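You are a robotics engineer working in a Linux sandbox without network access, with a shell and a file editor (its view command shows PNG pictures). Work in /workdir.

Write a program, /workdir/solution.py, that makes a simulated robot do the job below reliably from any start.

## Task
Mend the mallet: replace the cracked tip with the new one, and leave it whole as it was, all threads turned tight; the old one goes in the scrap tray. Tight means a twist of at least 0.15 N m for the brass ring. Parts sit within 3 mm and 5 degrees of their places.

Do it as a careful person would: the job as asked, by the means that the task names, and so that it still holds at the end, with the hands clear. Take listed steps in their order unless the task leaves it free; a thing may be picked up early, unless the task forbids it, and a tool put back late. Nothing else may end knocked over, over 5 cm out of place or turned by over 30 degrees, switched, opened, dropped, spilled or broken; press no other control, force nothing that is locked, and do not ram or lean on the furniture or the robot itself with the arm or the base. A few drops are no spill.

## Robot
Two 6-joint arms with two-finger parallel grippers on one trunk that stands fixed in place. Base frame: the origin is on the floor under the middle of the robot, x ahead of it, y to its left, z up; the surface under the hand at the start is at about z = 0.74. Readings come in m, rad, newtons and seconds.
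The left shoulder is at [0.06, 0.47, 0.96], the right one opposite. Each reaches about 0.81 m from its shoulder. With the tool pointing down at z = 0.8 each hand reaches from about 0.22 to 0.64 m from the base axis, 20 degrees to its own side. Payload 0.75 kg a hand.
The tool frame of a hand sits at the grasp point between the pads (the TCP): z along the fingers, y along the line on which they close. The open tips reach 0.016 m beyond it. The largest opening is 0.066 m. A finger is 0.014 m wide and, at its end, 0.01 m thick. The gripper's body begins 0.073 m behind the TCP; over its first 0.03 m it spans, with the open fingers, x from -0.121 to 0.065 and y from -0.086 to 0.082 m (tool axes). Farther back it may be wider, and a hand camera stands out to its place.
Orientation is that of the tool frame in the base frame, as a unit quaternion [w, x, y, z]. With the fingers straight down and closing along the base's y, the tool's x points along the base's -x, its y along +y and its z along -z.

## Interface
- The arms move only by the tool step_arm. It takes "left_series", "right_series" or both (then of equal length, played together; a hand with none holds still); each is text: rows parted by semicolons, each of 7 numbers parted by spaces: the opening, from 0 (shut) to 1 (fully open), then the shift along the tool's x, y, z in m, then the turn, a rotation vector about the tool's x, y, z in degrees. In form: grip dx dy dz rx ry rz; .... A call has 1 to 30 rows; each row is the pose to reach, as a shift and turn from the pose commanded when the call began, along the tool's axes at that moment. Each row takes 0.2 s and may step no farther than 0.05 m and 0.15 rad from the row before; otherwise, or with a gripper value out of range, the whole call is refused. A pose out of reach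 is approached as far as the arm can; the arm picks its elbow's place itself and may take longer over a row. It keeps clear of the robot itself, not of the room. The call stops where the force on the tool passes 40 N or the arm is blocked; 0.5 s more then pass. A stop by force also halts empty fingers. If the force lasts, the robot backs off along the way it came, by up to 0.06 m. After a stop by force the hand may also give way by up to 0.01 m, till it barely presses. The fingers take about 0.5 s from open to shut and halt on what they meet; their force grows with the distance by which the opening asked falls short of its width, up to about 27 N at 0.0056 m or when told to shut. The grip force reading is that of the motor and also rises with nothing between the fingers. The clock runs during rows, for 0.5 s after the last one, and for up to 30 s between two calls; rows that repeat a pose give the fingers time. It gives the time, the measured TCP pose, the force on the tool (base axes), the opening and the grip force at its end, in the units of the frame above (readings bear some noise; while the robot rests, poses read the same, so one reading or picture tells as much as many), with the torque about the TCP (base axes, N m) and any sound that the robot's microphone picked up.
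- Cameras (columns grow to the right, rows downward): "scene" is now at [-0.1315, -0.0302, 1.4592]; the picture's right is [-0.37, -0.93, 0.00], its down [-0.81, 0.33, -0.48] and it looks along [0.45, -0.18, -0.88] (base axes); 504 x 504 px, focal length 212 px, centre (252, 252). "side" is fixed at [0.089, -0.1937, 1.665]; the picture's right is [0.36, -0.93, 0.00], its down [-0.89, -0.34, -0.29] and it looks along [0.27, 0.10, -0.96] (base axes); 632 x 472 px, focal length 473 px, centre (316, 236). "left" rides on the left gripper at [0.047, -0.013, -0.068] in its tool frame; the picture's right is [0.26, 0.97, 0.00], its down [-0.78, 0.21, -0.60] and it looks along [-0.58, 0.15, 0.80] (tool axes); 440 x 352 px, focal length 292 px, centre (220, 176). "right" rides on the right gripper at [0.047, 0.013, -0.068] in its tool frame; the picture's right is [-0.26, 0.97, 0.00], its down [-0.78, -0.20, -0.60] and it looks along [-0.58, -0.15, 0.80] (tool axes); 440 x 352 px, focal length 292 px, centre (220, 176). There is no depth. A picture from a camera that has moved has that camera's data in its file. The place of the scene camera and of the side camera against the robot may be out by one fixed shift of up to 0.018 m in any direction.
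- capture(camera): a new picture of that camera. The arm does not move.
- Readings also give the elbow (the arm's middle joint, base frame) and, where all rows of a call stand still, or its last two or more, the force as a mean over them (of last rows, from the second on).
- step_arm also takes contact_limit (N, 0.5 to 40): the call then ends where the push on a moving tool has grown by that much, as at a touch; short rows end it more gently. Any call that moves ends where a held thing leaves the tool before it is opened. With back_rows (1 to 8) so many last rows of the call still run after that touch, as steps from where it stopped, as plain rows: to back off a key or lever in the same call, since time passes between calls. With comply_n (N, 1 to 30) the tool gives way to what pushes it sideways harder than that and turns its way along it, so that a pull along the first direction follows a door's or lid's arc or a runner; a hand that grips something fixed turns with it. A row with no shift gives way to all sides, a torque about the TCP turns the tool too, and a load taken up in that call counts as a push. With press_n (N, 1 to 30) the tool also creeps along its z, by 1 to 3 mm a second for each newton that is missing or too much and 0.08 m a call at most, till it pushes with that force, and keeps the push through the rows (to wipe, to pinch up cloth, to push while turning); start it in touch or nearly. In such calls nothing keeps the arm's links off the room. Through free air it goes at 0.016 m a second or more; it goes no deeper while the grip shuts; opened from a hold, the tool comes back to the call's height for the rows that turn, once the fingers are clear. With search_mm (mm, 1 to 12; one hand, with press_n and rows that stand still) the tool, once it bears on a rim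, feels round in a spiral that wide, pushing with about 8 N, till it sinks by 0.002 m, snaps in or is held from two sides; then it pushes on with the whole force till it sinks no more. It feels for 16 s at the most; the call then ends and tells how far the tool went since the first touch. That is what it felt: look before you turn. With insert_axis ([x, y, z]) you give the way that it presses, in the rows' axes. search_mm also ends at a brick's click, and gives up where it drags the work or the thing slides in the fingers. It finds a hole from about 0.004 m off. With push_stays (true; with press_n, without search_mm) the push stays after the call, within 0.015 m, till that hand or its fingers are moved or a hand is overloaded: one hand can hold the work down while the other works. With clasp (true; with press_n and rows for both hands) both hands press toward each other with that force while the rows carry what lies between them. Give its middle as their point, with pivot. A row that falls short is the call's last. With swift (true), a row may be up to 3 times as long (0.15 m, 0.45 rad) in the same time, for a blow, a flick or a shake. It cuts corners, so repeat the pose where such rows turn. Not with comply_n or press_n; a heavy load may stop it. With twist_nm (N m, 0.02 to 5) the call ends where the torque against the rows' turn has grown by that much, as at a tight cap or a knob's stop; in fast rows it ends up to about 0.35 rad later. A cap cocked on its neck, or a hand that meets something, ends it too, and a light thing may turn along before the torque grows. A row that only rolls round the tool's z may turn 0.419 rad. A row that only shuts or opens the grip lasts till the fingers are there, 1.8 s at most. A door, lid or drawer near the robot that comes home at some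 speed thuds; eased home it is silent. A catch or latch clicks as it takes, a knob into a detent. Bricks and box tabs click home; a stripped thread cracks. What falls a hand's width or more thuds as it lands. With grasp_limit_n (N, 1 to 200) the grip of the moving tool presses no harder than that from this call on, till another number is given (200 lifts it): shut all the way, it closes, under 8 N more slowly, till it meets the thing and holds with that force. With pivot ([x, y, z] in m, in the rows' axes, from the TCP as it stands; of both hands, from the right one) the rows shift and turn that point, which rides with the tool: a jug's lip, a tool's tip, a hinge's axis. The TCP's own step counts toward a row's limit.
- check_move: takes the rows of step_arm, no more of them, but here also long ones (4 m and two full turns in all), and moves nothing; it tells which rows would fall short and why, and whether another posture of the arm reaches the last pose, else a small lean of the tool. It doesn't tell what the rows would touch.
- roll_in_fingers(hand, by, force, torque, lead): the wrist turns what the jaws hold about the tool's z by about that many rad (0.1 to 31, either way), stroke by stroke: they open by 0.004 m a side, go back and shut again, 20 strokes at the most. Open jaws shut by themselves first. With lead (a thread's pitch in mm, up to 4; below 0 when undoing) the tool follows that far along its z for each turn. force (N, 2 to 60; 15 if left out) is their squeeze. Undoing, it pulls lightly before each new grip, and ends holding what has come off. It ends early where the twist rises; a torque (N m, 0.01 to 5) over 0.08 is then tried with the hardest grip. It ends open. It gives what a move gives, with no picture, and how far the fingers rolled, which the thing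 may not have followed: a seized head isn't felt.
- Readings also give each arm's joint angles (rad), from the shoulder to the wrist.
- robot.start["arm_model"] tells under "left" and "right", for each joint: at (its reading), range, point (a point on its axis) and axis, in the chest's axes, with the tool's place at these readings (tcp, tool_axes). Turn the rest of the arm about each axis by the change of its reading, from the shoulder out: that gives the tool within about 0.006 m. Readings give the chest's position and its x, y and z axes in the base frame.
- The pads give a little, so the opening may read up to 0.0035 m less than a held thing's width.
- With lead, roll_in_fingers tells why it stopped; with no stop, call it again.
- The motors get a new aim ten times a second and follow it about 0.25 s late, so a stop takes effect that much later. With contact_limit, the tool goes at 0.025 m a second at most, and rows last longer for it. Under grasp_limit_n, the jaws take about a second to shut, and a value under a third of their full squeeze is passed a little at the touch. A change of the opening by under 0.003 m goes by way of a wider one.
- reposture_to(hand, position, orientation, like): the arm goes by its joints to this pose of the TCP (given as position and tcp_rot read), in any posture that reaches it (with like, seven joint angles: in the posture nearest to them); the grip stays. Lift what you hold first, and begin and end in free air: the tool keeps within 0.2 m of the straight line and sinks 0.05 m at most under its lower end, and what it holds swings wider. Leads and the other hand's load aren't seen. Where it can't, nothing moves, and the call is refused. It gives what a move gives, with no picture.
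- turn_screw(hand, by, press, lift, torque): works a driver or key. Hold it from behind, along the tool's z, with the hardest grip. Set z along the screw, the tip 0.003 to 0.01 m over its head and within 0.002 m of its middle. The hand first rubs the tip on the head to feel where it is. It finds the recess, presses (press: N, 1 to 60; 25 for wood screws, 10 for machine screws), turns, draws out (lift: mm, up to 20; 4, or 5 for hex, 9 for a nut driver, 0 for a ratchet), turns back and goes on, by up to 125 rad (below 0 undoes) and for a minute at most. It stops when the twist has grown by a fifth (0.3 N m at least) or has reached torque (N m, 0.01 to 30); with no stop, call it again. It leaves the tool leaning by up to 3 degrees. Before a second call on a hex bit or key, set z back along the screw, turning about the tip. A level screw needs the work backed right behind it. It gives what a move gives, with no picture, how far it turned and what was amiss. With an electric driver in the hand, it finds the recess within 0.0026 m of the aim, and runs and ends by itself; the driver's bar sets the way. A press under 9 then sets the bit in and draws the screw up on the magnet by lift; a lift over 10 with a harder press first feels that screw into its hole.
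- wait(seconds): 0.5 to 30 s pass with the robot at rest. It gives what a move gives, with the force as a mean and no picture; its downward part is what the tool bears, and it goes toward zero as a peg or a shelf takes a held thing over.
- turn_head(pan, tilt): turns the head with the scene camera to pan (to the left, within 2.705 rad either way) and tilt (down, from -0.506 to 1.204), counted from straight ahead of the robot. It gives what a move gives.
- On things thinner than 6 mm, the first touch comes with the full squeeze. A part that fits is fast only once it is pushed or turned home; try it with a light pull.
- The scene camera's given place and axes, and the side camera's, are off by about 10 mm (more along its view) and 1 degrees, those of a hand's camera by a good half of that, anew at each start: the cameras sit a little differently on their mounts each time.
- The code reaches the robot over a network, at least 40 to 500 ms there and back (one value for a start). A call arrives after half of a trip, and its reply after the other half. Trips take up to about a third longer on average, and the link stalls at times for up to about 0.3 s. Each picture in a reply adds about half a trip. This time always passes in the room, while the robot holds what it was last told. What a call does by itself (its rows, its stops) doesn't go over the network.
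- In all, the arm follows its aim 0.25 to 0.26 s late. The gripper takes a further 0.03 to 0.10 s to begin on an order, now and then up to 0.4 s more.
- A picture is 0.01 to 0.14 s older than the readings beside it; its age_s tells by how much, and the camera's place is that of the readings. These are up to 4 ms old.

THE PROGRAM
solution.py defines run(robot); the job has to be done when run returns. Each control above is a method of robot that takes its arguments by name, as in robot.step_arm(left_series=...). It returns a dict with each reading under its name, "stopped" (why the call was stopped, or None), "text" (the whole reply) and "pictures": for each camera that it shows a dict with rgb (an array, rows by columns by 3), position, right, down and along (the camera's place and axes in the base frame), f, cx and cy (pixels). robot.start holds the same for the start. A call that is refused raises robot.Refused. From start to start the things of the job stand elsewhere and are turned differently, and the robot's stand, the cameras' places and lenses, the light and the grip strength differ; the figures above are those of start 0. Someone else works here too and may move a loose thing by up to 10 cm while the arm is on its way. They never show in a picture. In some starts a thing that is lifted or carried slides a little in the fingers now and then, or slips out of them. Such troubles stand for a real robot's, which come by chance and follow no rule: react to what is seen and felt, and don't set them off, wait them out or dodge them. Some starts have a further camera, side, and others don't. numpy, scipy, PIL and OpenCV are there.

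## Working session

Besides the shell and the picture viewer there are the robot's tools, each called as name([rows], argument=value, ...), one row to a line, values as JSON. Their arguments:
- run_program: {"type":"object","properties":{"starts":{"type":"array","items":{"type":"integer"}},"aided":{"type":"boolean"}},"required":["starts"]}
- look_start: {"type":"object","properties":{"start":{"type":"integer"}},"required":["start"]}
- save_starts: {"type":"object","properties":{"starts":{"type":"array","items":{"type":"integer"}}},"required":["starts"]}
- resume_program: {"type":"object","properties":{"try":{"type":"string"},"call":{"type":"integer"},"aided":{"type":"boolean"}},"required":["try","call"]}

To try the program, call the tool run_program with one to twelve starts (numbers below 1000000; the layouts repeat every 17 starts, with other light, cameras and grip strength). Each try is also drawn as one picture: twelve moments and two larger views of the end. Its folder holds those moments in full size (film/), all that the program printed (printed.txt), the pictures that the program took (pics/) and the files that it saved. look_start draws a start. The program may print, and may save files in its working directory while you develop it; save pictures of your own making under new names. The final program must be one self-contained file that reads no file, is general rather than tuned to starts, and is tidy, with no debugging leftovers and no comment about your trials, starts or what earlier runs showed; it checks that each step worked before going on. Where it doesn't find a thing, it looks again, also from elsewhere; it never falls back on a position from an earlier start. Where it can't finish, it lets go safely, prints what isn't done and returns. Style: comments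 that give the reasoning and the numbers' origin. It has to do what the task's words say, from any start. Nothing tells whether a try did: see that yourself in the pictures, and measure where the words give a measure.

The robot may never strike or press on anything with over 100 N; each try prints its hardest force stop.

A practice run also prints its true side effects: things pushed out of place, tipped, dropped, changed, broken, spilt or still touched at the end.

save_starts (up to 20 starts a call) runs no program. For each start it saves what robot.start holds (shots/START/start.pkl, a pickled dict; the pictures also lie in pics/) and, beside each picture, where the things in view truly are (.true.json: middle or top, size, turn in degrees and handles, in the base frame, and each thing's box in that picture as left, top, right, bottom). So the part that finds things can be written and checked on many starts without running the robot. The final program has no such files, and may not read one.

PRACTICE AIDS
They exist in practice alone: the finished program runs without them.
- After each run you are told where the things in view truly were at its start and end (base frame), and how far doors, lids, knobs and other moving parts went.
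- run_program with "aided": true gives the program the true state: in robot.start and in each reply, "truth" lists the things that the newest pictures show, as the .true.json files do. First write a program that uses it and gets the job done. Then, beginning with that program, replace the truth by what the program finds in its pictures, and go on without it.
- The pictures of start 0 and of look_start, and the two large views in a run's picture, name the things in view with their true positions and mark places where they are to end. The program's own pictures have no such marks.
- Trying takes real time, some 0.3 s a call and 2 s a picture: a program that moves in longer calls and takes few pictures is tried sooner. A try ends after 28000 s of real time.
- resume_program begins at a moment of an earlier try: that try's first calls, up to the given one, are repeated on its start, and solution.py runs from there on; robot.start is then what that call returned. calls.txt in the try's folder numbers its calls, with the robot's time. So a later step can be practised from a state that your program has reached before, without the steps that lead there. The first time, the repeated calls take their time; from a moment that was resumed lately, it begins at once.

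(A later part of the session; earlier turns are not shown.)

```bash
cd /workdir; ls; wc -l src/*.py; cat build.sh v.sh tmp/ed.py; cat dev/hook.py
```

```text
build.sh
dev
log.txt
pics
runs
shots
solution.py
src
start0
summ.py
tmp
v.sh
  194 src/p1.py
  308 src/p2.py
  248 src/p3.py
  661 src/p4.py
 1411 total
#!/bin/bash
cd /workdir; cat src/p1.py src/p2.py src/p3.py src/p4.py > solution.py
[ "$1" = dev ] && cat dev/hook.py >> solution.py
python3 -c "exec(open('solution.py').read())"
#!/bin/bash
# v.sh run from to [width]
f=$(ls -d runs/$1*|head -1); [ -f $f/log.txt ] && f=$f/log.txt || f=$f/printed.txt
sed -n "$2,$3p" $f | sed -e 's/ \+/ /g' | cut -c1-${4:-130}
def edit(path,*pairs):
    s=open(path).read()
    for old,new in pairs:
        if isinstance(old,tuple):
            a=s.index(old[0]); b=s.index(old[1],a+1) if old[1] else len(s); s=s[:a]+new+s[b:]
        else:
            assert s.count(old)==1,(s.count(old),old); s=s.replace(old,new)
    open(path,'w').write(s)

# ==== dev hook
import pickle, time, traceback
np.set_printoptions(precision=1, suppress=True, linewidth=200, floatmode='fixed')
import builtins
_LOG = open('log.txt', 'w')
def print(*a, **k):
    builtins.print(*a, **k, file=_LOG, flush=True)
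    if a and str(a[0]).startswith(('Setback', 'The ', 'Not', 'EXP')): builtins.print(DEV.get('t', 0), *[str(x)[:150] for x in a], **k)
DEV = dict(log=[], truth={}, job=None, depth=0, last=None)
def _f(v):
    if isinstance(v, Part): return v.name
    if isinstance(v, Arm): return v.side
    if isinstance(v, np.ndarray) and v.shape == (4, 4):
        return '<%.1f %.1f %.1f t%.0f>' % (*v[:3, 3] * 1e3, min(tilt_of(v), 9) / DEG)
    if isinstance(v, np.ndarray) and v.shape == (3,): return '(%.0f %.0f %.0f)' % tuple(v * 1e3)
    if isinstance(v, (float, np.floating)): return '%.4f' % v
    if isinstance(v, Picture): return 'pic'
    if isinstance(v, (list, tuple, np.ndarray)): return '[' + ','.join(_f(x) for x in v) + ']'
    return str(v)
def _truth():
    t = DEV['truth']
    if 'mallet work board' not in t: return ''
    b = t['mallet work board']; R = turn(b['yaw'] * DEG * UP)
    o = np.r_[b['centre'][:2], .748] - R @ [.04, .02, 0]
    return ' | '.join('%s %s t%s' % (n[:5], ((np.array(t[n]['centre']) - o) @ R * 1e3).round().astype(int), t[n]['tilt']) for n in ('brass ring', 'cracked tip', 'tip', 'scrap tray', 'mallet') if n in t) + ' | board %s %s' % (b['centre'][:2], b['yaw'])
def _trace(cls, name, truth=False):
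    f = getattr(cls, name)
    def g(self, *a, **k):
        DEV['depth'] += 1; self.scores = []
        try: r = f(self, *a, **k)
        except Exception as e:
            r = 'EXC %r' % e; raise
        finally:
            DEV['depth'] -= 1
            print('%4d' % DEV.get('t', 0), ' ' * DEV['depth'] + name, *map(_f, a), '->', _f(r), _f(self.scores) if name in ('on_mallet','confirm','old_tip_in_tray') and hasattr(self,'scores') else '', ('   ## ' + _truth()) if truth and DEV['truth'] else '')
        return r
    g.__name__ = name
    setattr(cls, name, g)
for _n in 'survey use find on_mallet confirm old_tip_in_tray plan ring_is_free lower put_down recover'.split(): _trace(Job, _n)
for _n in 'pick let_go grip_ring tighten take_ring_off scrap_old_tip seat_new_tip screw_ring_on'.split(): _trace(Job, _n, True)
_read = Arm.read
def read(self, r):
    _read(self, r); DEV['t'] = r['time_s']; DEV['last'] = r
    for t in r.get('truth', []):
        if 'centre' in t: DEV['truth'][t['name']] = t
    if r['stopped']: print('     STOP', r['stopped'])
    F = np.linalg.norm(r[self.side + '_force'])
    if F > 22: print('     FORCE', r[self.side + '_force'], _f(self.tool()) if hasattr(self, 'rest') else '')
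Arm.read = read
_settle = Arm.settle
def settle(self, goal, *a, **k):
    t = DEV['t']
    try: _settle(self, goal, *a, **k)
    finally: print('%4d' % DEV['t'], ' ' * DEV['depth'] + 'settle', _f(goal), (self.tool()[:3, 3] - goal[:3, 3]) * 1e3, '%.0fs' % (DEV['t'] - t), 'bias', self.bias[:3] * 1e3)
Arm.settle = settle
_roll = Arm.roll
def roll(self, by, *a, **k):
    r = _roll(self, by, *a, **k); print('%4d' % DEV['t'], ' ' * DEV['depth'] + 'roll %.2f -> %.2f twist %.2f z %.1f w %.1f' % (by, self.roll_sign * self.angles[5], self.twist, self.tool()[2, 3] * 1e3, self.opening * 1e3)); return r
Arm.roll = roll
_init = Picture.__init__
def init(self, data): _init(self, data); self.data = data
Picture.__init__ = init
_fb = fit_board
def fit_board(*a, **k):
    r = _fb(*a, **k); DEV['share'] = r[2]; return r
_look = Arm.look
def look(self):
    T = self.tool(); p = _look(self); s = step_to(self.tool(), T); j = DEV['job']
    DEV['log'].append(dict(data={k: v for k, v in p.data.items()}, tool=self.tool(), mount=self.mount, width=self.opening, t=DEV['t'], truth=dict(DEV['truth']), tied=self.tied,
                           load=j.load.name if j.load else None, held=j.held, places={k.name: v for k, v in j.places.items()}, board=j.board))
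    print('%4d' % DEV['t'], ' ' * DEV['depth'] + 'look#%d' % (len(DEV['log']) - 1), _f(self.tool()), '%.2f' % DEV['share'], s[:3] * 1e3, s[3:] / DEG, 'UNTIED' * (not self.tied))
    return p
Arm.look = look
_jl = Job.look
def jlook(self):
    h = self.held; p = _jl(self)
    if self.load: print('    ', ' ' * DEV['depth'] + ' held', _f(self.held), 'NOFIT' if self.held is h else '')
    return p
Job.look = jlook
_si = Job.sightings
def sight(self, part, picture):
    r = _si(self, part, picture); print('    ', ' ' * DEV['depth'] + ' sight', part.name, *['%.2f%s' % (s, _f(p)) for s, p in r[:3]]); return r
Job.sightings = sight
_ji = Job.__init__
def jinit(self, robot): DEV['job'] = self; _ji(self, robot)
Job.__init__ = jinit
_run = run
def run(robot):
    t0 = time.process_time()
    try: _run(robot)
    finally:
        for l in DEV['log']: l['data']['rgb'] = cv2.imencode('.png', l['data']['rgb'])[1]
        pickle.dump(DEV['log'], open('log.pkl', 'wb'))
        print('cpu %.0f s, robot %.0f s' % (time.process_time() - t0, DEV['t']), *[(a.side, a.offsets / DEG) for a in DEV['job'].arms])
```

```bash
cd /workdir; cat src/p4.py
```

```text
# ------------------------------------------------------------------------------- holding things

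HEADINGS = np.arange(24) * 15 * DEG
LEANS = np.array([0, 8, 16, -16, 24, -24, 32, -32, 40, 45, 50]) * DEG
OVER_ALL = 88 * MM      # the mallet's top is at 77 mm


def gap_between(a, b):
    return np.linalg.norm(a[:2] - b[:2])


def over_stud(point):
    return np.hypot(*point[:2]) < 14 * MM


def heading_of(tool):
    return np.arctan2(-tool[0, 1], tool[1, 1])


def middle_of(part, place):
    return apply(place, part.middle)


def play_for(part):
    """The opening that takes the part in with 7 mm to spare on each side."""
    return np.ptp(part.corners[:, 0]) + 14 * MM


def grasp_of(part, place, heading, lean, floor):
    """The tool pose that has the pads at the part's waist, and their ends clear of the floor."""
    tool, axis = pointing_down((0, 0, 0), heading, lean), place[:3, 2]
    tool[:3, 3] = apply(place, part.waist * UP) - apply(tool, PAD_DEPTH * UP)
    if tilt_of(place) < 135 * DEG:      # a leaning pad's corner reaches farther toward the part's foot
        lowest = ((apply(tool, PAD_END) - place[:3, 3]) @ axis).min()
        tool[:3, 3] += axis * (part.waist + PAD_DEPTH - PAD_END[0, 2] - lowest)
    return raised(tool, max(floor + 1.5 * MM - apply(tool, PAD_END)[:, 2].min(), 0))


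def grasp_headings(place):
    """The fingers close across a part's axis: any way if it stands, along it if it lies."""
    if abs(place[2, 2]) > np.cos(20 * DEG):
        return HEADINGS
    return np.arctan2(place[1, 2], place[0, 2]) + np.array([0, np.pi])


def set_downs(part, held, spot, tilts):
    """Tool poses at which the held part rests over the spot, its axis at one of these tilts."""
    poses = []
    for tilt, heading in itertools.product(tilts, HEADINGS):
        lean = wrapped(np.arctan2(-held[0, 2], -held[2, 2]) - tilt)
        if abs(lean) < 62 * DEG:
            tool = pointing_down((0, 0, 0), heading, lean)
            tool[:2, 3] = (spot - middle_of(part, tool @ held))[:2]
            lowest = apply(tool @ held, part.corners)[:, 2].min()
            if not over_stud(spot):     # beside the stud, the fingers' ends have room below the part
                lowest = min(lowest, apply(tool, PAD_END)[:, 2].min())
            poses.append(raised(tool, spot[2] - lowest))
    return poses


def backed(tool, by):
    """The pose from which the camera sees past what is between the fingers."""
    return raised(tool @ pose(-by / 2 * UP), by / 2)


# -------------------------------------------------------------------------------------- the job

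class Job:
    """The work on the board. Each step begins with a look, so it can be taken up again."""

    def __init__(self, robot):
        self.robot = robot
        self.arms = [Arm(robot, side) for side in ('left', 'right')]
        self.arm = None         # the one at work; the other is parked
        self.board = None       # its rough pose in the base frame
        self.places = {}        # where loose things were last seen from close by
        self.far_view = None    # the picture that showed it
        self.load = None        # the part in the fingers
        self.held = None        # its pose in the tool frame

    # The room to move in

    def floor_at(self, point, thing=None):
        """The height at which a thing would rest there."""
        if thing is not TRAY:
            if over_stud(point):
                return TIP_SEATED
            if Prism(BLOCK).beside(point) < 0:
                return BLOCK[:, 2].max()
            if self.in_tray(point):
                return TRAY_FLOOR
        return 0.0 if Prism(BOARD).beside(point) < 0 else -BOARD_THICKNESS

    def floor_under(self, part, place):
        """How low the fingers may go beside a part: on the stud, down to the handle."""
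        return 40 * MM if over_stud(place[:3, 3]) else apply(place, part.corners)[:, 2].min()

    def in_tray(self, point):
        return TRAY in self.places and Prism(apply(self.places[TRAY], TRAY.corners)).beside(point) < -4 * MM

    def obstacles(self, part=None, at_mallet=False):
        """What the hand must keep clear of while it handles this part."""
        deck = apply(inverse(self.board), DECK + self.robot.start['chest position'])
        solids = [BLOCK, *REST, *HANDLE, deck]
        if not at_mallet:
            solids.append(np.vstack([HEAD, NEW_TIP.corners + TIP_SEATED * UP]))
        for thing, place in self.places.items():
            if thing is TRAY:
                solids += [apply(place, wall) for wall in TRAY_WALLS]
            elif thing is not part and not over_stud(place[:3, 3]):
                solids.append(apply(place, thing.corners))
        return [Prism(solid) for solid in solids]

    def easiest(self, arm, tools, opening, obstacles):
        """Of these tool poses, the cost and pose of the one that is clearest and easiest to take."""
        fingers, body = hand_points(opening)
        points, board, ranked = np.vstack([fingers, body]), Prism(BOARD), []
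        for tool in tools:
            hand = apply(tool, points)
            gap = min(hand[len(fingers):, 2].min(), *(prism.distance(hand).min() for prism in obstacles))
            if gap > 0 and arm.stretch(tool) < 0.5 * MM:
                # 12 mm is ample room. Beyond the board stand things that are not modelled.
                cost = 4 * max(1 - gap / (12 * MM), 0) ** 2 + max(board.beside(hand).max(), 0) / 0.1
                ranked.append((cost + 1.5 * (np.pi - tilt_of(tool)), tool))
        best = (np.inf, None)
        for cost, tool in sorted(ranked, key=lambda entry: entry[0]):
            angles = arm.joints_for(tool) if cost < best[0] else None
            if angles is not None:
                cost += 0.06 * abs(angles[5]) + 0.03 * abs(angles[5] - arm.angles[5]) + 0.2 * abs(angles[3])
                best = min(best, (cost, tool), key=lambda entry: entry[0])
        return best

    def travel(self, goal):
        """Up, across over all that is on the board, and down to the goal."""
        arm = self.arm
        points = np.vstack(hand_points(arm.opening))
        if self.load:
            points = np.vstack([points, apply(self.held, self.load.corners)])

        def lifted(tool):
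            return raised(tool, max(OVER_ALL - apply(tool, points)[:, 2].min(), 0))

        step = step_to(goal, arm.tool())
        if np.linalg.norm(step[:2]) > 10 * MM or np.linalg.norm(step[3:]) > 10 * DEG:
            if lifted(arm.tool())[2, 3] > arm.tool()[2, 3] + 3 * MM:
                arm.move(lifted(arm.tool()), 15 * MM)
            if lifted(goal)[2, 3] > goal[2, 3]:
                arm.move(lifted(goal))
        arm.move(goal, 20 * MM)
        self.check_load()

    # Finding things

    def far_pictures(self):
        """Pictures of the table with the arms out of the way, from ever other directions."""
        for arm in self.arms:
            arm.park()
        self.arm = None
        for camera in ('scene', 'side'):
            if camera in self.robot.start['pictures']:
                yield Picture(self.robot.capture(camera=camera)['pictures'][camera])
        for pan in (0.0, 0.6, -0.6):
            self.robot.turn_head(pan=pan, tilt=0.95)
            yield Picture(self.robot.capture(camera='scene')['pictures']['scene'])

    def survey(self):
        """Find the board from afar, and tie an arm to it."""
        working, self.board = self.arm if self.load else None, None
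        for picture in self.far_pictures():
            self.board = find_board(picture)
            if self.board is not None:
                break
        else:
            self.arm = working
            raise Setback('the work board is not to be seen')
        self.far_view = picture
        for arm in self.arms:
            arm.set_board(self.board)
        self.use(working or self.nearest_arm(np.zeros(3)))

    def nearest_arm(self, point):
        return min(self.arms, key=lambda arm: np.linalg.norm(arm.to_shoulder(point)))

    def use(self, arm):
        """Bring this arm over the mallet, and tie it to the board by looks from several sides."""
        if arm is self.arm:
            return
        if self.arm:
            self.arm.park()
        self.arm = arm
        back = unit(arm.to_shoulder(np.zeros(3)) * [1, 1, 0])
        heading = np.arctan2(-back[1], -back[0])
        arm.move(pointing_down(0.05 * back + 0.28 * UP, heading))
        for height, aside in ((0.17, 0), (0.15, 0.6), (0.13, -0.6), (0.2, 0)):
            arm.move(pointing_down(0.04 * back + height * UP, heading + aside))
            if arm.mount is None:
                arm.calibrate()
            if arm.mount is not None:
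                known = arm.tied
                arm.look()
                if known and arm.tied:
                    return
        raise Setback(f'the {arm.side} camera does not find its fingers or the board')

    def look(self):
        """A hand picture; it also tells how the load sits in the fingers now."""
        picture = self.arm.look()
        if self.load:
            tool = self.arm.tool()
            # Between the pads a part can slide and pitch, but hardly move or turn toward a pad.
            place, share = fit_part(self.load, [picture], tool @ self.held, spread((2, 0.4, 1.5), (1, 6, 1), tool[:3, :3]),
                                    (20, 12, 6, 3, 1.5))
            if share > 0.55:
                self.held = inverse(tool) @ place
            for solid in self.load.solids:
                picture.hidden |= grown(picture.cover(apply(inverse(self.arm.mount) @ self.held, solid)), 2)
        return picture

    def view(self, spot, unlike=None):
        """Look at a spot from above it, if asked from another side than an earlier picture. May be None."""
        near = self.nearest_arm(spot)
        if not self.load and np.linalg.norm(self.arm.to_shoulder(spot)) > max(0.76, np.linalg.norm(near.to_shoulder(spot))):
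            self.use(near)
        headings = [heading for heading in HEADINGS
                    if unlike is None or unit(unlike.camera[:2, 2]) @ turn(heading * UP)[:2, 0] < 0.5]
        # From 14 cm up, a spot 2 cm ahead shows clear of the fingers. What lies off the board is
        # looked at from farther back, to keep the hand away from whatever stands there.
        ahead = 20 * MM + np.clip(Prism(BOARD).beside(spot), 0, 80 * MM)
        tools = [self.arm.within_reach(pointing_down([*spot[:2], 0.14], heading) @ pose([ahead, 0, 0]), 0.14) for heading in headings]
        _, tool = self.easiest(self.arm, tools, FULL_OPENING, self.obstacles())
        if tool is None:
            return None
        self.travel(tool)
        return self.look()

    def sightings(self, part, picture):
        """(score, pose) of what may be the part, leaving out the other parts and the stud's dark recess."""
        others = [middle_of(other, place) for other, place in self.places.items() if other not in (part, TRAY) and part is not TRAY]
        others += [STUD_TOP * UP] * (part is OLD_TIP)

        def taken(point):
            return any(np.linalg.norm(unit(point - picture.camera[:3, 3]) - unit(other - picture.camera[:3, 3]))
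                       < 14 * MM / np.linalg.norm(other - picture.camera[:3, 3]) for other in others)

        return [(score, place) for score, place in sightings(part, picture, lambda point: self.floor_at(point, part))
                if score > 0.3 and not taken(middle_of(part, place))]

    def leads(self, part):
        """Spots at which the part may be: where it was, then what wider and wider views show."""
        def glimpses(picture):
            seen = [(score, middle_of(part, place)) for score, place in self.sightings(part, picture)]
            seen.sort(key=lambda entry: 4 * max(Prism(BOARD).beside(entry[1]), 0) - entry[0])
            return [spot for _, spot in seen[:2]]

        if part in self.places:
            yield middle_of(part, self.places.pop(part))
        elif part in (TRAY, NEW_TIP):
            yield from glimpses(self.far_view)[:1]
        for x, heading in itertools.product((0.0, 0.14, -0.08), HEADINGS[::4]):
            tool = self.arm.within_reach(pointing_down([x, 0, 0.19], heading))
            if self.arm.joints_for(tool) is not None:
                self.travel(tool)
                yield from glimpses(self.look())

    def confirm(self, part, spot):
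        """The part's pose if one pose near the spot explains the views from two sides, else None."""
        pictures, guesses = [], []
        for _ in range(2):
            picture = self.view(spot, *pictures)
            seen = self.sightings(part, picture) if picture else []
            if seen:
                guesses.append(max(seen, key=lambda entry: entry[0] - 2 * gap_between(middle_of(part, entry[1]), spot))[1])
                spot = middle_of(part, guesses[-1])
            if not guesses:
                return None
            pictures += [picture] * bool(picture)
        fits = [fit_part(part, pictures, guess, spread((5, 5, 2), (5, 5, 10))) for guess in guesses]
        scores = [np.sqrt(share) * min(likeness(part, picture, place) for picture in pictures) for place, share in fits]
        self.scores = scores
        return fits[np.argmax(scores)][0] if max(scores) > 0.6 else None

    def find(self, part):
        """The part's pose on the board."""
        if not self.load:
            self.arm.open_to(FULL_OPENING)
        refuted = []
        for spot in self.leads(part):
            if sum(gap_between(spot, other) < 15 * MM for other in refuted) < 2:
                place = self.confirm(part, spot)
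                if place is not None:
                    self.places[part] = place
                    return place
                refuted.append(spot)
        raise Setback(f'the {part.name} is not to be found')

    def on_mallet(self, part, pictures, height):
        """The part's pose if the pictures show it on the stud at about this height, else None."""
        if not self.arm.tied:
            raise Setback('the board is not where it was')
        place, share = fit_part(part, pictures, pose(height * UP), spread((1.5, 1.5, 0.3 if part is RECESS else 3), 1.5))
        alike = 1.0 if part is RECESS else max(likeness(part, picture, place) for picture in pictures)
        self.scores = [share, alike]
        return place if share > 0.62 and alike > 0.45 else None

    def mallet_views(self):
        """Two pictures from different sides: together they tell heights on the mallet."""
        self.use(self.nearest_arm(np.zeros(3)))
        self.arm.open_to(FULL_OPENING)
        pictures = []
        for roll in (-1.1, 1.1) if self.arm.roll_sign * self.arm.angles[5] < 0 else (1.1, -1.1):
            self.travel(self.arm.with_roll(pointing_down(105 * MM * UP, 0), roll))
            pictures.append(self.look())
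        return pictures

    # Carrying things

    def check_load(self):
        if self.load and self.arm.opening < self.load.width - 6 * MM:
            part, self.load = self.load, None
< truncated lines 321-338 >
...andicap, arm, grasp), key=lambda entry: entry[0])
        return best[1:]

    def pick(self, part, spot, tilts):
        """Take the part from where it was seen. False if no grasp lets it rest at the spot as asked."""
        place = self.places[part]
        arm, grasp = self.plan(part, place, spot, tilts, self.arms)
        if arm is None:
            return False
        self.use(arm)
        arm.open_to(play_for(part))
        heading = heading_of(grasp)
        lean = np.arcsin(grasp[:2, 2] @ [np.cos(heading), np.sin(heading)])
        # Look from ever closer: the aim gets better, and someone may have moved the part.
        for distance in (40 * MM, 0.0):
            self.travel(raised(grasp, distance))
            if not distance:
                arm.settle(grasp, 1 * MM)
            picture = self.look()
            seen, share = fit_part(part, [picture], place, spread((4, 4, 1), (2, 2, 10)), (20, 12, 6, 3, 1.5))
            if share < 0.6 or likeness(part, picture, seen) < 0.6:
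                raise Setback(f'the {part.name} is not where it was')
            place = self.places[part] = seen
            heading = min(grasp_headings(place), key=lambda other: abs(wrapped(other - heading)))
            grasp = grasp_of(part, place, heading, lean, self.floor_under(part, place))
        if np.abs(step_to(grasp, arm.tool())[:3]).max() > 1.5 * MM:
            arm.settle(grasp, 1 * MM)
        self.take_hold(part, place)
        arm.move(raised(arm.tool(), 15 * MM), 5 * MM)
        self.check_load()
        return True

    def take_hold(self, part, place):
        self.arm.open_to(0.0)
        if not part.width - 4 * MM < self.arm.opening < np.ptp(part.corners[:, 0]) + 2 * MM:
            raise Setback(f'the fingers closed to {self.arm.opening / MM:.0f} mm, not on the {part.name}')
        self.load, self.held = part, inverse(self.arm.tool()) @ place
        # The pads centre the part and square its axis.
        axis = self.held[:3, 2]
        self.held = nudged(self.held, np.r_[0, 0, 0, np.cross(axis, unit(axis * [1, 0, 1]))])
        self.held[1, 3] = 0.0

    def aim(self, spot, tilts, like=None):
        """The tool pose that sets the load down at the spot; the one most like an earlier one, if given."""
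        tools = set_downs(self.load, self.held, spot, tilts)
        if like is not None and tools:
            return min(tools, key=lambda tool: np.linalg.norm(step_to(tool, like)[3:]))
        _, tool = self.easiest(self.arm, tools, play_for(self.load), self.obstacles(self.load, over_stud(spot)))
        if tool is None:
            raise Setback(f'there is no room to set the {self.load.name} down')
        return tool

    def let_go(self):
        """Stop pushing, open, and draw the fingers up."""
        arm, part = self.arm, self.load
        self.places[part] = arm.tool() @ self.held
        arm.move(arm.tool(), touch=True)
        arm.open_to(play_for(part))
        self.load = None
        arm.move(raised(arm.tool(), 25 * MM), 8 * MM)

    def lower(self, tool):
        """Feel down to 1 mm past a pose. Returns how far above it the hand stays."""
        self.arm.move(raised(tool, -1 * MM), 2 * MM, touch=True)
        self.check_load()
        return self.arm.tool()[2, 3] - tool[2, 3]

    def put_down(self, spot, tilts):
        tool = self.aim(spot, tilts)
        self.travel(raised(tool, 30 * MM))
        self.look()
        tool = self.aim(spot, tilts, tool)
        self.arm.settle(raised(tool, 5 * MM), 2 * MM)
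        if self.lower(tool) > 5 * MM:
            raise Setback(f'something is in the way of the {self.load.name}')
        self.let_go()

    def free_spots(self, part):
        """Spots on the board with room for the hand and in easy reach, best first."""
        spots = box(np.arange(-120, 201, 20), np.arange(-70, 91, 20), (0,))
        solids = self.obstacles(part) + [Prism(apply(place, thing.corners)) for thing, place in self.places.items() if thing is TRAY]
        room = np.min([prism.beside(spots) for prism in solids], 0)
        stretch = np.array([self.arm.stretch(pointing_down(spot + 0.1 * UP, 0)) for spot in spots])
        merit = np.minimum(room, 55 * MM) - 0.1 * np.linalg.norm(spots, axis=1) - np.maximum(stretch + 20 * MM, 0)
        return spots[np.argsort(-merit)]

    def put_aside(self):
        """Set the load on the board: upright if the hand can, else as it would lie."""
        part = self.load
        lying = part.rests[-1][0] * DEG
        for tilts, spot in itertools.product(([0.0], [lying, -lying], [np.pi]), self.free_spots(part)[:8]):
            tools = set_downs(part, self.held, spot, tilts)
            if self.easiest(self.arm, tools, play_for(part), self.obstacles(part))[1] is not None:
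                return self.put_down(spot, tilts)
        raise Setback(f'there is no room for the {part.name}')

    def fetch_upright(self, part, height):
        """Pick the part up so that it can be set upright on the stud; lay it anew first if need be."""
        lying = part.rests[-1][0] * DEG
        for _ in range(3):
            self.find(part)
            if self.pick(part, height * UP, [0.0]):
                return
            for spot in self.free_spots(part)[:3]:
                if self.pick(part, spot, [lying, -lying]):
                    self.put_down(spot, [lying, -lying])
                    break
        raise Setback(f'the {part.name} cannot be stood up')

    # The steps

    def grip_ring(self, height, roll):
        """Close the fingers on the ring on the stud, with the wrist's roll at this angle. Returns its pose."""
        def grasp(ring):
            return self.arm.with_roll(grasp_of(RING, pose(ring[:3, 3]), 0, 0, 0), roll)

        self.arm.open_to(play_for(RING))
        self.arm.move(raised(grasp(pose(height * UP)), 10 * MM))
        ring, share = fit_part(RING_ON, [self.look()], pose(height * UP), spread(1.5, 1.5))
        if share < 0.45 or not self.arm.tied:
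            raise Setback('the ring is not where it was')
        self.arm.settle(grasp(ring), 0.8 * MM)
        self.arm.open_to(0.0)
        if abs(self.arm.opening - RING.width) > 3 * MM:
            raise Setback('the fingers missed the ring')
        return ring

    def ring_is_free(self):
        """Whether the lifted ring has left the cracked tip behind, which else hides its top's far side."""
        picture, mount = self.arm.picture(), self.arm.mount
        top = apply(self.held, RING.middle * 2)
        far_side = top + 13 * MM * unit((top - mount[:3, 3]) * [1, 1, 0]) + box((-1, 0, 1), (-3, 0, 3), (0,))
        return picture.at(picture.loose_mask['grey'], picture.project(apply(inverse(mount), far_side))).mean() < 0.5

    def take_ring_off(self):
        ring = self.on_mallet(RING_ON, self.mallet_views(), RING_TIGHT + 2 * MM)
        if ring is None:
            return
        self.places[RING] = ring
        for part in (TRAY, NEW_TIP):        # see what is there before choosing a place for the ring
            if part not in self.places:
                self.find(part)
        self.use(self.nearest_arm(np.zeros(3)))
        arm, height = self.arm, ring[2, 3]
        self.travel(arm.with_roll(pointing_down(105 * MM * UP, 0), STROKE / 2))
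        for _ in range(8):
            ring = self.grip_ring(height, STROKE / 2)
            held = inverse(arm.tool()) @ ring
            height = min(ring[2, 3] + STROKE_RISE, RING_FREE)
            last = height == RING_FREE
            # Let go at the thread's end, the ring catches again: so the last stroke draws it up.
            arm.roll(-STROKE, STROKE_RISE + last * 6 * MM)
            if last:
                start = arm.tool()
                self.take_hold(RING, start @ held)
                arm.move(raised(start, RING_FREE + 10 * MM - (start @ self.held)[2, 3]), 3 * MM)
                self.check_load()
                if self.ring_is_free():
                    arm.move(raised(arm.tool(), 25 * MM), 5 * MM)
                    self.look()
                    return self.put_aside()
                self.load = None
                arm.move(raised(start, -2 * MM), 2 * MM, touch=True)
        raise Setback('the ring does not come off')

    def old_tip_in_tray(self):
        """Whether a patch that is not red, of a third of a tip's size or more, shows inside the tray."""
        tray = self.find(TRAY)
        picture = self.look()
        inside = picture.cover(apply(inverse(picture.camera) @ tray, box((-33, 33), (-33, 33), (4, 16))))
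        patch = inside & picture.mask['drab'] & ~picture.hidden
        area = (20 * MM * picture.f / np.linalg.norm(tray[:3, 3] - picture.camera[:3, 3])) ** 2
        self.scores = [patch.sum() / area]
        return patch.sum() > area / 3

    def scrap_old_tip(self):
        place = self.on_mallet(OLD_TIP, self.mallet_views(), TIP_SEATED)
        if place is not None:
            self.places[OLD_TIP] = place
        elif self.old_tip_in_tray():
            return
        else:
            self.find(OLD_TIP)
        tilts = np.array([0, 100, -100, 180]) * DEG
        if not self.pick(OLD_TIP, self.tray_spot(), tilts):
            raise Setback('the cracked tip cannot be brought to the tray')
        self.find(TRAY)
        self.put_down(self.tray_spot(), tilts)
        if not self.old_tip_in_tray():
            raise Setback('the cracked tip is not in the tray')
        del self.places[OLD_TIP]

    def tray_spot(self):
        """Near the tray's middle, on the side away from the robot's deck."""
        return apply(self.places[TRAY], TRAY_FLOOR * UP) + 6 * MM * self.board[0, :3]

    def new_tip_seated(self):
        place = self.on_mallet(NEW_TIP, self.mallet_views(), TIP_SEATED)
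        if place is None or place[2, 3] > TIP_SEATED + 2 * MM:
            return False
        self.places[NEW_TIP] = place
        return True

    def seat_new_tip(self):
        if self.new_tip_seated():
            return
        self.fetch_upright(NEW_TIP, TIP_SEATED)
        arm, spot = self.arm, TIP_SEATED * UP
        tool = self.aim(spot, [0.0])
        # The spigot drops in from about 1 mm off. On the rim it does not slide in, so each miss is
        # lifted off, looked at anew, and tried a little to the side.
        for miss in range(14):
            self.travel(backed(tool, 42 * MM))
            recess = self.on_mallet(RECESS, [self.look()], STUD_TOP)
            if recess is not None:
                spot = np.r_[recess[:2, 3], TIP_SEATED]
            aside = (miss > 1) * (0.8 + 0.1 * miss) * MM * turn(2.4 * miss * UP)[:, 0]
            tool = self.aim(spot + aside, [0.0], tool)
            arm.move(raised(tool, 14 * MM), 10 * MM)
            arm.settle(raised(tool, 8 * MM), 0.6 * MM)
            if self.lower(tool) < 3 * MM:
                break
            arm.move(raised(tool, 12 * MM), 4 * MM)
        else:
            raise Setback('the new tip does not go into the stud')
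        self.let_go()
        if not self.new_tip_seated():
            raise Setback('the new tip does not sit in the stud')

    def set_ring_on(self):
        tip = self.places[NEW_TIP]
        self.fetch_upright(RING, RING_FREE)
        arm, spot = self.arm, np.r_[tip[:2, 3], RING_FREE]
        tool = self.aim(spot, [0.0])
        for _ in range(4):
            self.travel(raised(tool, 36 * MM))
            self.look()
            tool = self.aim(spot, [0.0], tool)
            arm.settle(raised(tool, 26 * MM), 0.8 * MM)      # 4 mm over the tip
            arm.move(raised(tool, 8 * MM), 3 * MM, touch=True)
            if self.lower(tool) < 3 * MM:
                return self.let_go()
        raise Setback('the ring does not go over the tip')

    def screw_ring_on(self):
        ring = self.on_mallet(RING_ON, self.mallet_views(), RING_FREE - 2 * MM)
        if ring is None:
            if not self.new_tip_seated():
                raise Setback('the new tip is not on the mallet')
            self.set_ring_on()
            self.use(self.nearest_arm(np.zeros(3)))
        arm, height = self.arm, RING_FREE if ring is None else ring[2, 3]
        self.travel(arm.with_roll(pointing_down(105 * MM * UP, 0), -STROKE / 2))
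        for _ in range(8):
            self.grip_ring(height, -STROKE / 2)
            # 4 mm of the arm's give is a push of 3 N: without it the thread draws the mallet up.
            arm.move(raised(arm.tool(), -4 * MM), 2 * MM, touch=True)
            stopped = arm.roll(STROKE, -STROKE_RISE, twist_nm=0.2)
            height = max(height - STROKE_RISE, RING_TIGHT)
            twist = self.tighten() if stopped or height == RING_TIGHT else 0.0
            arm.move(arm.tool(), touch=True)
            if twist > TIGHT:
                break
        arm.open_to(play_for(RING))
        ring = self.on_mallet(RING_ON, self.mallet_views(), RING_TIGHT)
        if twist <= TIGHT or ring is None or ring[2, 3] > RING_TIGHT + 1.5 * MM:
            raise Setback('the ring is not down and tight')
        print(f'The ring is tight, at a twist of {twist:.2f} N m.')

    def tighten(self):
        """Turn on in small steps while the twist grows. Returns the greatest twist."""
        arm, twists = self.arm, [0.0]
        while len(twists) < 16 and max(twists) < TIGHT + 0.08 and arm.roll_sign * arm.angles[5] < 2.97:
            arm.roll(0.02)
            twists.append(-arm.twist)
        return max(twists)

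    # Setbacks

    def recover(self):
        """Get back to an empty hand over a known board."""
        arm = self.arm
        if arm:
            if self.load and arm.opening < self.load.width - 6 * MM:
                self.load = None
            if not self.load:
                arm.open_to(max(arm.opening + 14 * MM, 30 * MM))
            arm.move(raised(arm.tool(), max(125 * MM - arm.tool()[2, 3], 0)), 8 * MM)
            if arm.mount is not None and self.view(np.zeros(3)) and not arm.tied:
                arm.loosen()
                self.look()
        if not arm or not arm.tied:
            self.survey()
        if self.load:
            self.put_aside()

    def finish(self):
        """Leave nothing in the fingers, and take the hands away."""
        for arm in self.arms:
            arm.park()


STROKE = 5.6        # rad, of the wrist's 6.1
STROKE_RISE = PITCH * STROKE / (2 * np.pi)
TIGHT = 0.37        # N m: the 0.15 asked for, the wrist's own friction of up to 0.15, and a margin


def run(robot):
    job = Job(robot)
    steps = [job.take_ring_off, job.scrap_old_tip, job.seat_new_tip, job.screw_ring_on]
    setbacks = 0
    fresh = False
    while steps and setbacks < 8:
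        try:
            if not fresh:
                job.recover()
                fresh = True
            steps[0]()
            steps.pop(0)
        except (Setback, robot.Refused) as setback:
            print(f'Setback: {setback}.')
            setbacks, fresh = setbacks + 1, False
    job.finish()
    print('Not done: ' + ', '.join(step.__name__.replace('_', ' ') for step in steps) + '.' if steps else 'The mallet is mended.')
```

```bash
cd /workdir; sed -n 315,342p src/p4.py; cat src/p3.py
```

```text
    # Carrying things

    def check_load(self):
        if self.load and self.arm.opening < self.load.width - 6 * MM:
            part, self.load = self.load, None
            self.places[part] = self.arm.tool() @ self.held
            raise Setback(f'the {part.name} slipped out of the fingers')

    def plan(self, part, place, spot, tilts, arms):
        """The arm and grasp that best take the part from its place to rest over the spot."""
        best = (np.inf, None, None)
        here, there = (self.obstacles(part, over_stud(point)) for point in (place[:3, 3], spot))
        for arm, lean in itertools.product(arms, LEANS):
            handicap = 0.0 if arm is self.arm else 1.0
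            if handicap + 1.5 * abs(lean) >= best[0]:
                continue
            grasps = [grasp_of(part, place, heading, lean, self.floor_under(part, place)) for heading in grasp_headings(place)]
            for group in [grasps] if len(grasps) > 2 else [grasps[:1], grasps[1:]]:
                first, grasp = self.easiest(arm, group, play_for(part), here)
                if first + handicap < best[0]:
                    held = inverse(grasp) @ place
                    second, _ = self.easiest(arm, set_downs(part, held, spot, tilts), play_for(part), there)
                    best = min(best, (first + second + handicap, arm, grasp), key=lambda entry: entry[0])
        return best[1:]

    def pick(self, part, spot, tilts):
        """Take the part from where it was seen. False if no grasp lets it rest at the spot as asked."""

# ---------------------------------------------------------------------------------------- arms

class Arm:
    """One arm. It takes and gives poses on the board; each look keeps that link true."""

    JOINTS = [0, 1, 3, 4, 5, 6]     # the third of the seven joints stands still
    # A joint rests this far off its aim under the arm's weight, and moves only once the aim
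    # leads it by its friction over its stiffness (rad).
    SAG = np.array([0, -10, 2, 0, 0, 0]) * 1e-3
    FRICTION = np.array([5.5, 13, 9, 6, 5, 6]) * 1e-3

    def __init__(self, robot, side):
        self.robot, self.side = robot, side
        start = robot.start
        model, chest = start['arm_model'][side], pose(start['chest position'], np.transpose(start['chest axes']))
        self.home, self.limits, points, axes = (np.array(model[key])[self.JOINTS] for key in ('at', 'range', 'point', 'axis'))
        self.points, self.axes = apply(chest, points), unit(axes) @ chest[:3, :3].T
        self.home_tool = chest @ pose(model['tcp'], turn(turn_of(np.transpose(model['tool_axes']))))
        _, self.shoulder, elbow, _, wrist, _ = self.points
        self.hand_length = np.linalg.norm(self.home_tool[:3, 3] - wrist)
        # 4 mm short of full stretch, the elbow is still bent by 13 degrees.
        self.reach = np.linalg.norm(elbow - self.shoulder) + np.linalg.norm(wrist - elbow) - 4 * MM
        self.roll_sign = np.sign(self.axes[5] @ self.home_tool[:3, 2])

        self.read(start)
        self.commanded, self.bias = self.chain(self.angles)[0], np.zeros(6)
        self.grip = 1.0
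        self.told_mount = inverse(self.commanded) @ Picture(start['pictures'][side]).told
        self.mount = None           # the camera's true pose in the tool frame
        self.offsets = np.zeros(6)  # true joint angles less their readings
        self.set_board(np.eye(4))

    def set_board(self, board):
        """Start anew from a rough pose of the board in the base frame."""
        self.from_base, self.rest = inverse(board), np.zeros(6)
        self.doubt = np.diag(np.r_[np.array([1, 1, 1.5, 2, 2, 4]) * DEG, 0, 0, 5 * MM] ** 2)    # 2 to 6 degrees in all
        self.loosen()

    def loosen(self):
        """Allow for a board that lies 25 mm and 2 degrees off: the waist's offset takes up its turn."""
        self.doubt += np.diag(np.r_[2 * DEG, np.zeros(5), 25 * MM, 25 * MM, 0] ** 2)
        self.rough, self.tied = True, False

    # Kinematics

    def chain(self, angles):
        """The tool's pose in the base frame at these joint angles, and its Jacobian."""
        T, axes, points = np.eye(4), [], []
        for axis, point, angle in zip(self.axes, self.points, angles - self.home):
            axes.append(T[:3, :3] @ axis)
            points.append(apply(T, point))
            rotation = turn(axis * angle)
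            T = T @ pose(point - rotation @ point, rotation)
        T = T @ self.home_tool
        return T, np.c_[np.cross(axes, T[:3, 3] - points), axes].T

    def model(self, angles):
        """The same on the board, with the joints' offsets."""
        T, J = self.chain(angles + self.offsets)
        return self.from_base @ T, np.kron(np.eye(2), self.from_base[:3, :3]) @ J

    def tool(self, angles=None):
        return nudged(self.model(self.angles if angles is None else angles)[0], self.rest)

    def solve(self, goal, angles):
        """Joint angles for a pose, by damped steps from nearby angles, and what they miss it by."""
        for _ in range(20):
            T, J = self.model(angles)
            miss = step_to(goal, nudged(T, self.rest))
            if np.abs(miss).max() < 1e-5:
                break
            change = np.linalg.solve(J.T @ J + 1e-6 * np.eye(6), J.T @ miss)
            angles = angles + change / max(1, np.abs(change).max() / 0.4)
        return angles, np.abs(miss).max()

    def posture(self, goal):
        """Joint angles for a pose with the elbow up; the roll may lie beyond its range."""
        now, then = (apply(T, -self.hand_length * UP) - self.points[0] for T in (self.home_tool, inverse(self.from_base) @ goal))
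        angles = self.home.copy()
        angles[0] += self.axes[0, 2] * np.arctan2(np.cross(now, then)[2], now[:2] @ then[:2])
        R = self.tool(angles)[:3, :3].T @ goal[:3, :3]
        angles[5] += self.roll_sign * np.arctan2(R[1, 0] - R[0, 1], R[0, 0] + R[1, 1])
        angles, miss = self.solve(goal, angles)
        angles[5] = wrapped(angles[5])
        return angles if miss < MM else None

    def joints_for(self, goal):
        """Joint angles for a pose, or None if the arm cannot take it with room to spare."""
        if self.stretch(goal) > 0.5 * MM:
            return None
        angles = self.posture(goal)
        # With the hand in line with the forearm, the wrist's two rolls would swing about.
        if angles is None or angles[4] < 0.3 or (np.abs(angles - self.limits.mean(1)) > np.ptp(self.limits, axis=1) / 2 - 0.1).any():
            return None
        return angles

    def to_shoulder(self, point):
        return apply(self.from_base, self.shoulder) - point

    def stretch(self, goal):
        """How far the wrist would lie beyond its reach."""
        return np.linalg.norm(self.to_shoulder(apply(goal, -self.hand_length * UP))) - self.reach

    def within_reach(self, goal, ahead=0.0):
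        """The pose, leant as far as the reach demands, about a point so far ahead of the TCP."""
        if self.stretch(goal) <= 0:
            return goal
        pivot, hand = goal @ pose(ahead * UP), self.hand_length + ahead
        way = self.to_shoulder(pivot[:3, 3])
        far = np.linalg.norm(way)
        allowed = np.arccos(min((far ** 2 + hand ** 2 - self.reach ** 2) / (2 * far * hand), 1))
        lean = np.arccos(-goal[:3, 2] @ way / far) - allowed
        return nudged(pivot, np.r_[0, 0, 0, lean * unit(np.cross(way, goal[:3, 2]))]) @ pose(-ahead * UP)

    def with_roll(self, goal, roll):
        """The pose, within reach and turned about its z till the wrist's roll stands at this angle."""
        goal = self.within_reach(goal)
        angles = self.posture(goal)
        if angles is None:
            raise Setback('a place is out of reach')
        return goal @ pose(axes=turn((roll - self.roll_sign * angles[5]) * UP))

    # Motion

    def read(self, reply):
        w, x, y, z = reply[self.side + '_tcp_rot']
        self.angles = np.array(reply[self.side + '_joint angles'])[self.JOINTS]
        self.refine(pose(reply[self.side + '_position'], Rotation.from_quat([x, y, z, w]).as_matrix()), 0.6e-3)
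        self.opening = reply[self.side + '_grip_width']
        self.twist = np.dot(reply[self.side + '_ft_torque'], self.chain(self.angles)[0][:3, 2])

    def refine(self, told, slack):
        """Angles are read to 1 mrad, places to 0.1 mm: let the angles follow the told pose."""
        T, J = self.chain(self.angles)
        self.angles = self.angles + J.T @ np.linalg.solve(J @ J.T + spread(0.2, 0.06) / slack ** 2, step_to(told, T))

    def play(self, aims, **options):
        """Command these poses of the base frame in turn. Returns why a call was stopped, if so."""
        rows = [self.commanded]
        for aim in aims:        # a row may step 0.05 m and 0.15 rad
            last, step = rows[-1], step_to(aim, rows[-1])
            count = int(max(np.linalg.norm(step[:3]) / 0.048, np.linalg.norm(step[3:]) / 0.145)) + 1
            rows += [nudged(last, step * (k + 1) / count) for k in range(count)]
        for first in range(1, len(rows), 30):
            call = rows[first:first + 30]
            steps = [inverse(self.commanded) @ row for row in call]
            series = '; '.join(' '.join(f'{value:.5f}' for value in (self.grip, *T[:3, 3], *turn_of(T) / DEG)) for T in steps)
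            reply = self.robot.step_arm(**{self.side + '_series': series}, **options)
            self.read(reply)
            self.commanded = call[-1]
            if reply['stopped']:    # the robot then takes the measured pose for its command
                self.commanded, self.bias = self.chain(self.angles)[0], np.zeros(6)
                return reply['stopped']
        return None

    def move(self, goal, pace=30 * MM, touch=False):
        """Go straight to a pose, so far a row. With touch, the goal may lie inside a thing."""
        goal = self.within_reach(goal)
        start, first = self.tool(), self.angles
        near = np.abs(step_to(goal, start)).max() < 0.3
        last = self.solve(goal, first)[0] if near else self.posture(goal)
        if last is None:
            raise Setback('a place is out of reach')
        last[5] = np.clip(last[5], *self.limits[5] * 0.99)
        shift = goal[:3, 3] - start[:3, 3]
        count = int(max(np.linalg.norm(shift) / pace, np.abs(last - first).max() / 0.12)) + 1
        angles, way, aims = first, np.zeros(6), []
        for share in np.arange(1, count + 1) / count:
            between = first + share * (last - first)    # turning with the joints keeps the roll in range
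            ahead, _ = self.solve(self.within_reach(pose(start[:3, 3] + share * shift, self.tool(between)[:3, :3])), between)
            way = np.where(np.abs(ahead - angles) > 0.6e-3, np.sign(ahead - angles), way)
            angles = ahead
            aims.append(angles + self.FRICTION * way)
        aims += [aims[-1]] if touch else [aims[-1], angles]     # at rest, friction holds the joints
        stopped = self.play([nudged(self.chain(aim + self.SAG)[0], self.bias) for aim in aims])
        if stopped:
            raise Setback(f'the {self.side} arm was stopped: {stopped}')
        if not touch:       # a miss of 1 or 2 mm is mostly stick-slip, a greater one will come again
            miss = step_to(self.chain(angles)[0], self.chain(self.angles)[0])
            self.bias += miss * np.clip(np.linalg.norm(miss[:3]) / (10 * MM), 0.3, 0.8)

    def settle(self, goal, within=0.7 * MM, pace=10 * MM):
        """Move to a pose and correct what stick-slip leaves."""
        for attempt in range(10):
            self.move(goal, pace)
            miss = np.abs((goal - self.tool())[:3, 3] * [1, 1, 0.6]).max()      # height matters less
            if miss < within * (1 + 0.1 * attempt):
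                break
        if miss > 4 * MM:
            raise Setback(f'the {self.side} hand stays {miss / MM:.0f} mm off its place')

    def roll(self, by, rise=0.0, **options):
        """Turn about the tool's z from the pose last commanded, so that a push stays on."""
        count = int(abs(by) / 0.14) + 1
        return self.play([self.commanded @ pose(-rise * share * UP, turn(by * share * UP))
                          for share in np.arange(1, count + 1) / count], **options)

    def open_to(self, opening):
        self.grip = min(opening / FULL_OPENING, 1.0)
        self.play([self.commanded] * 3)

    def park(self):
        """Straight up, then to its own side, out of the cameras' view and the other arm's way."""
        spot = self.from_base @ pointing_down([0.32, np.copysign(0.40, self.shoulder[1]), 1.06], 0)
        if np.linalg.norm(spot[:3, 3] - self.tool()[:3, 3]) > 0.04:
            self.move(raised(self.tool(), max(spot[2, 3] - 0.06 - self.tool()[2, 3], 0)))
            self.move(spot)

    # Sight

    def picture(self):
        picture = Picture(self.robot.capture(camera=self.side)['pictures'][self.side])
        self.refine(picture.told @ inverse(self.told_mount), 3e-3)      # the joints creep after a move
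        return picture

    def calibrate(self):
        """Find the camera's true place on the hand by the fingers, at two openings."""
        views = []
        for opening in (36 * MM, FULL_OPENING):
            self.open_to(opening)
            views.append((self.picture(), self.opening))
        self.mount = fit_mount(self.told_mount, views)

    def look(self):
        """A picture, with the camera placed by the board in it. Sets tied: whether that worked.

        The joints' offsets and the board's place are the state of a Kalman filter.
        """
        picture = self.picture()
        for finger in both_fingers(FINGER, self.opening):
            picture.hidden |= picture.cover(apply(inverse(self.mount), finger))
        T, J = self.model(self.angles)
        J = np.c_[J, np.eye(6, 3)]
        # Between looks the offsets change with the load, and the loose board may slide.
        self.doubt += np.diag(np.r_[np.full(6, 0.04 * DEG), np.array([0.6, 0.6, 0.2]) * MM] ** 2)
        prior = J @ self.doubt @ J.T + spread(0.3, 0.1)
        step, covariance, share = fit_board(picture, T, self.mount, prior, self.rough)
        self.tied = share > 0.6
        if self.tied:
            gain = self.doubt @ J.T @ np.linalg.inv(prior)
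            self.offsets += gain[:6] @ step
            self.from_base[:3, 3] += gain[6:] @ step
            self.doubt -= gain @ (prior - covariance) @ gain.T
            self.rest, self.rough = step_to(nudged(T, step), self.model(self.angles)[0]), False
        picture.camera = self.tool() @ self.mount
        return picture
```

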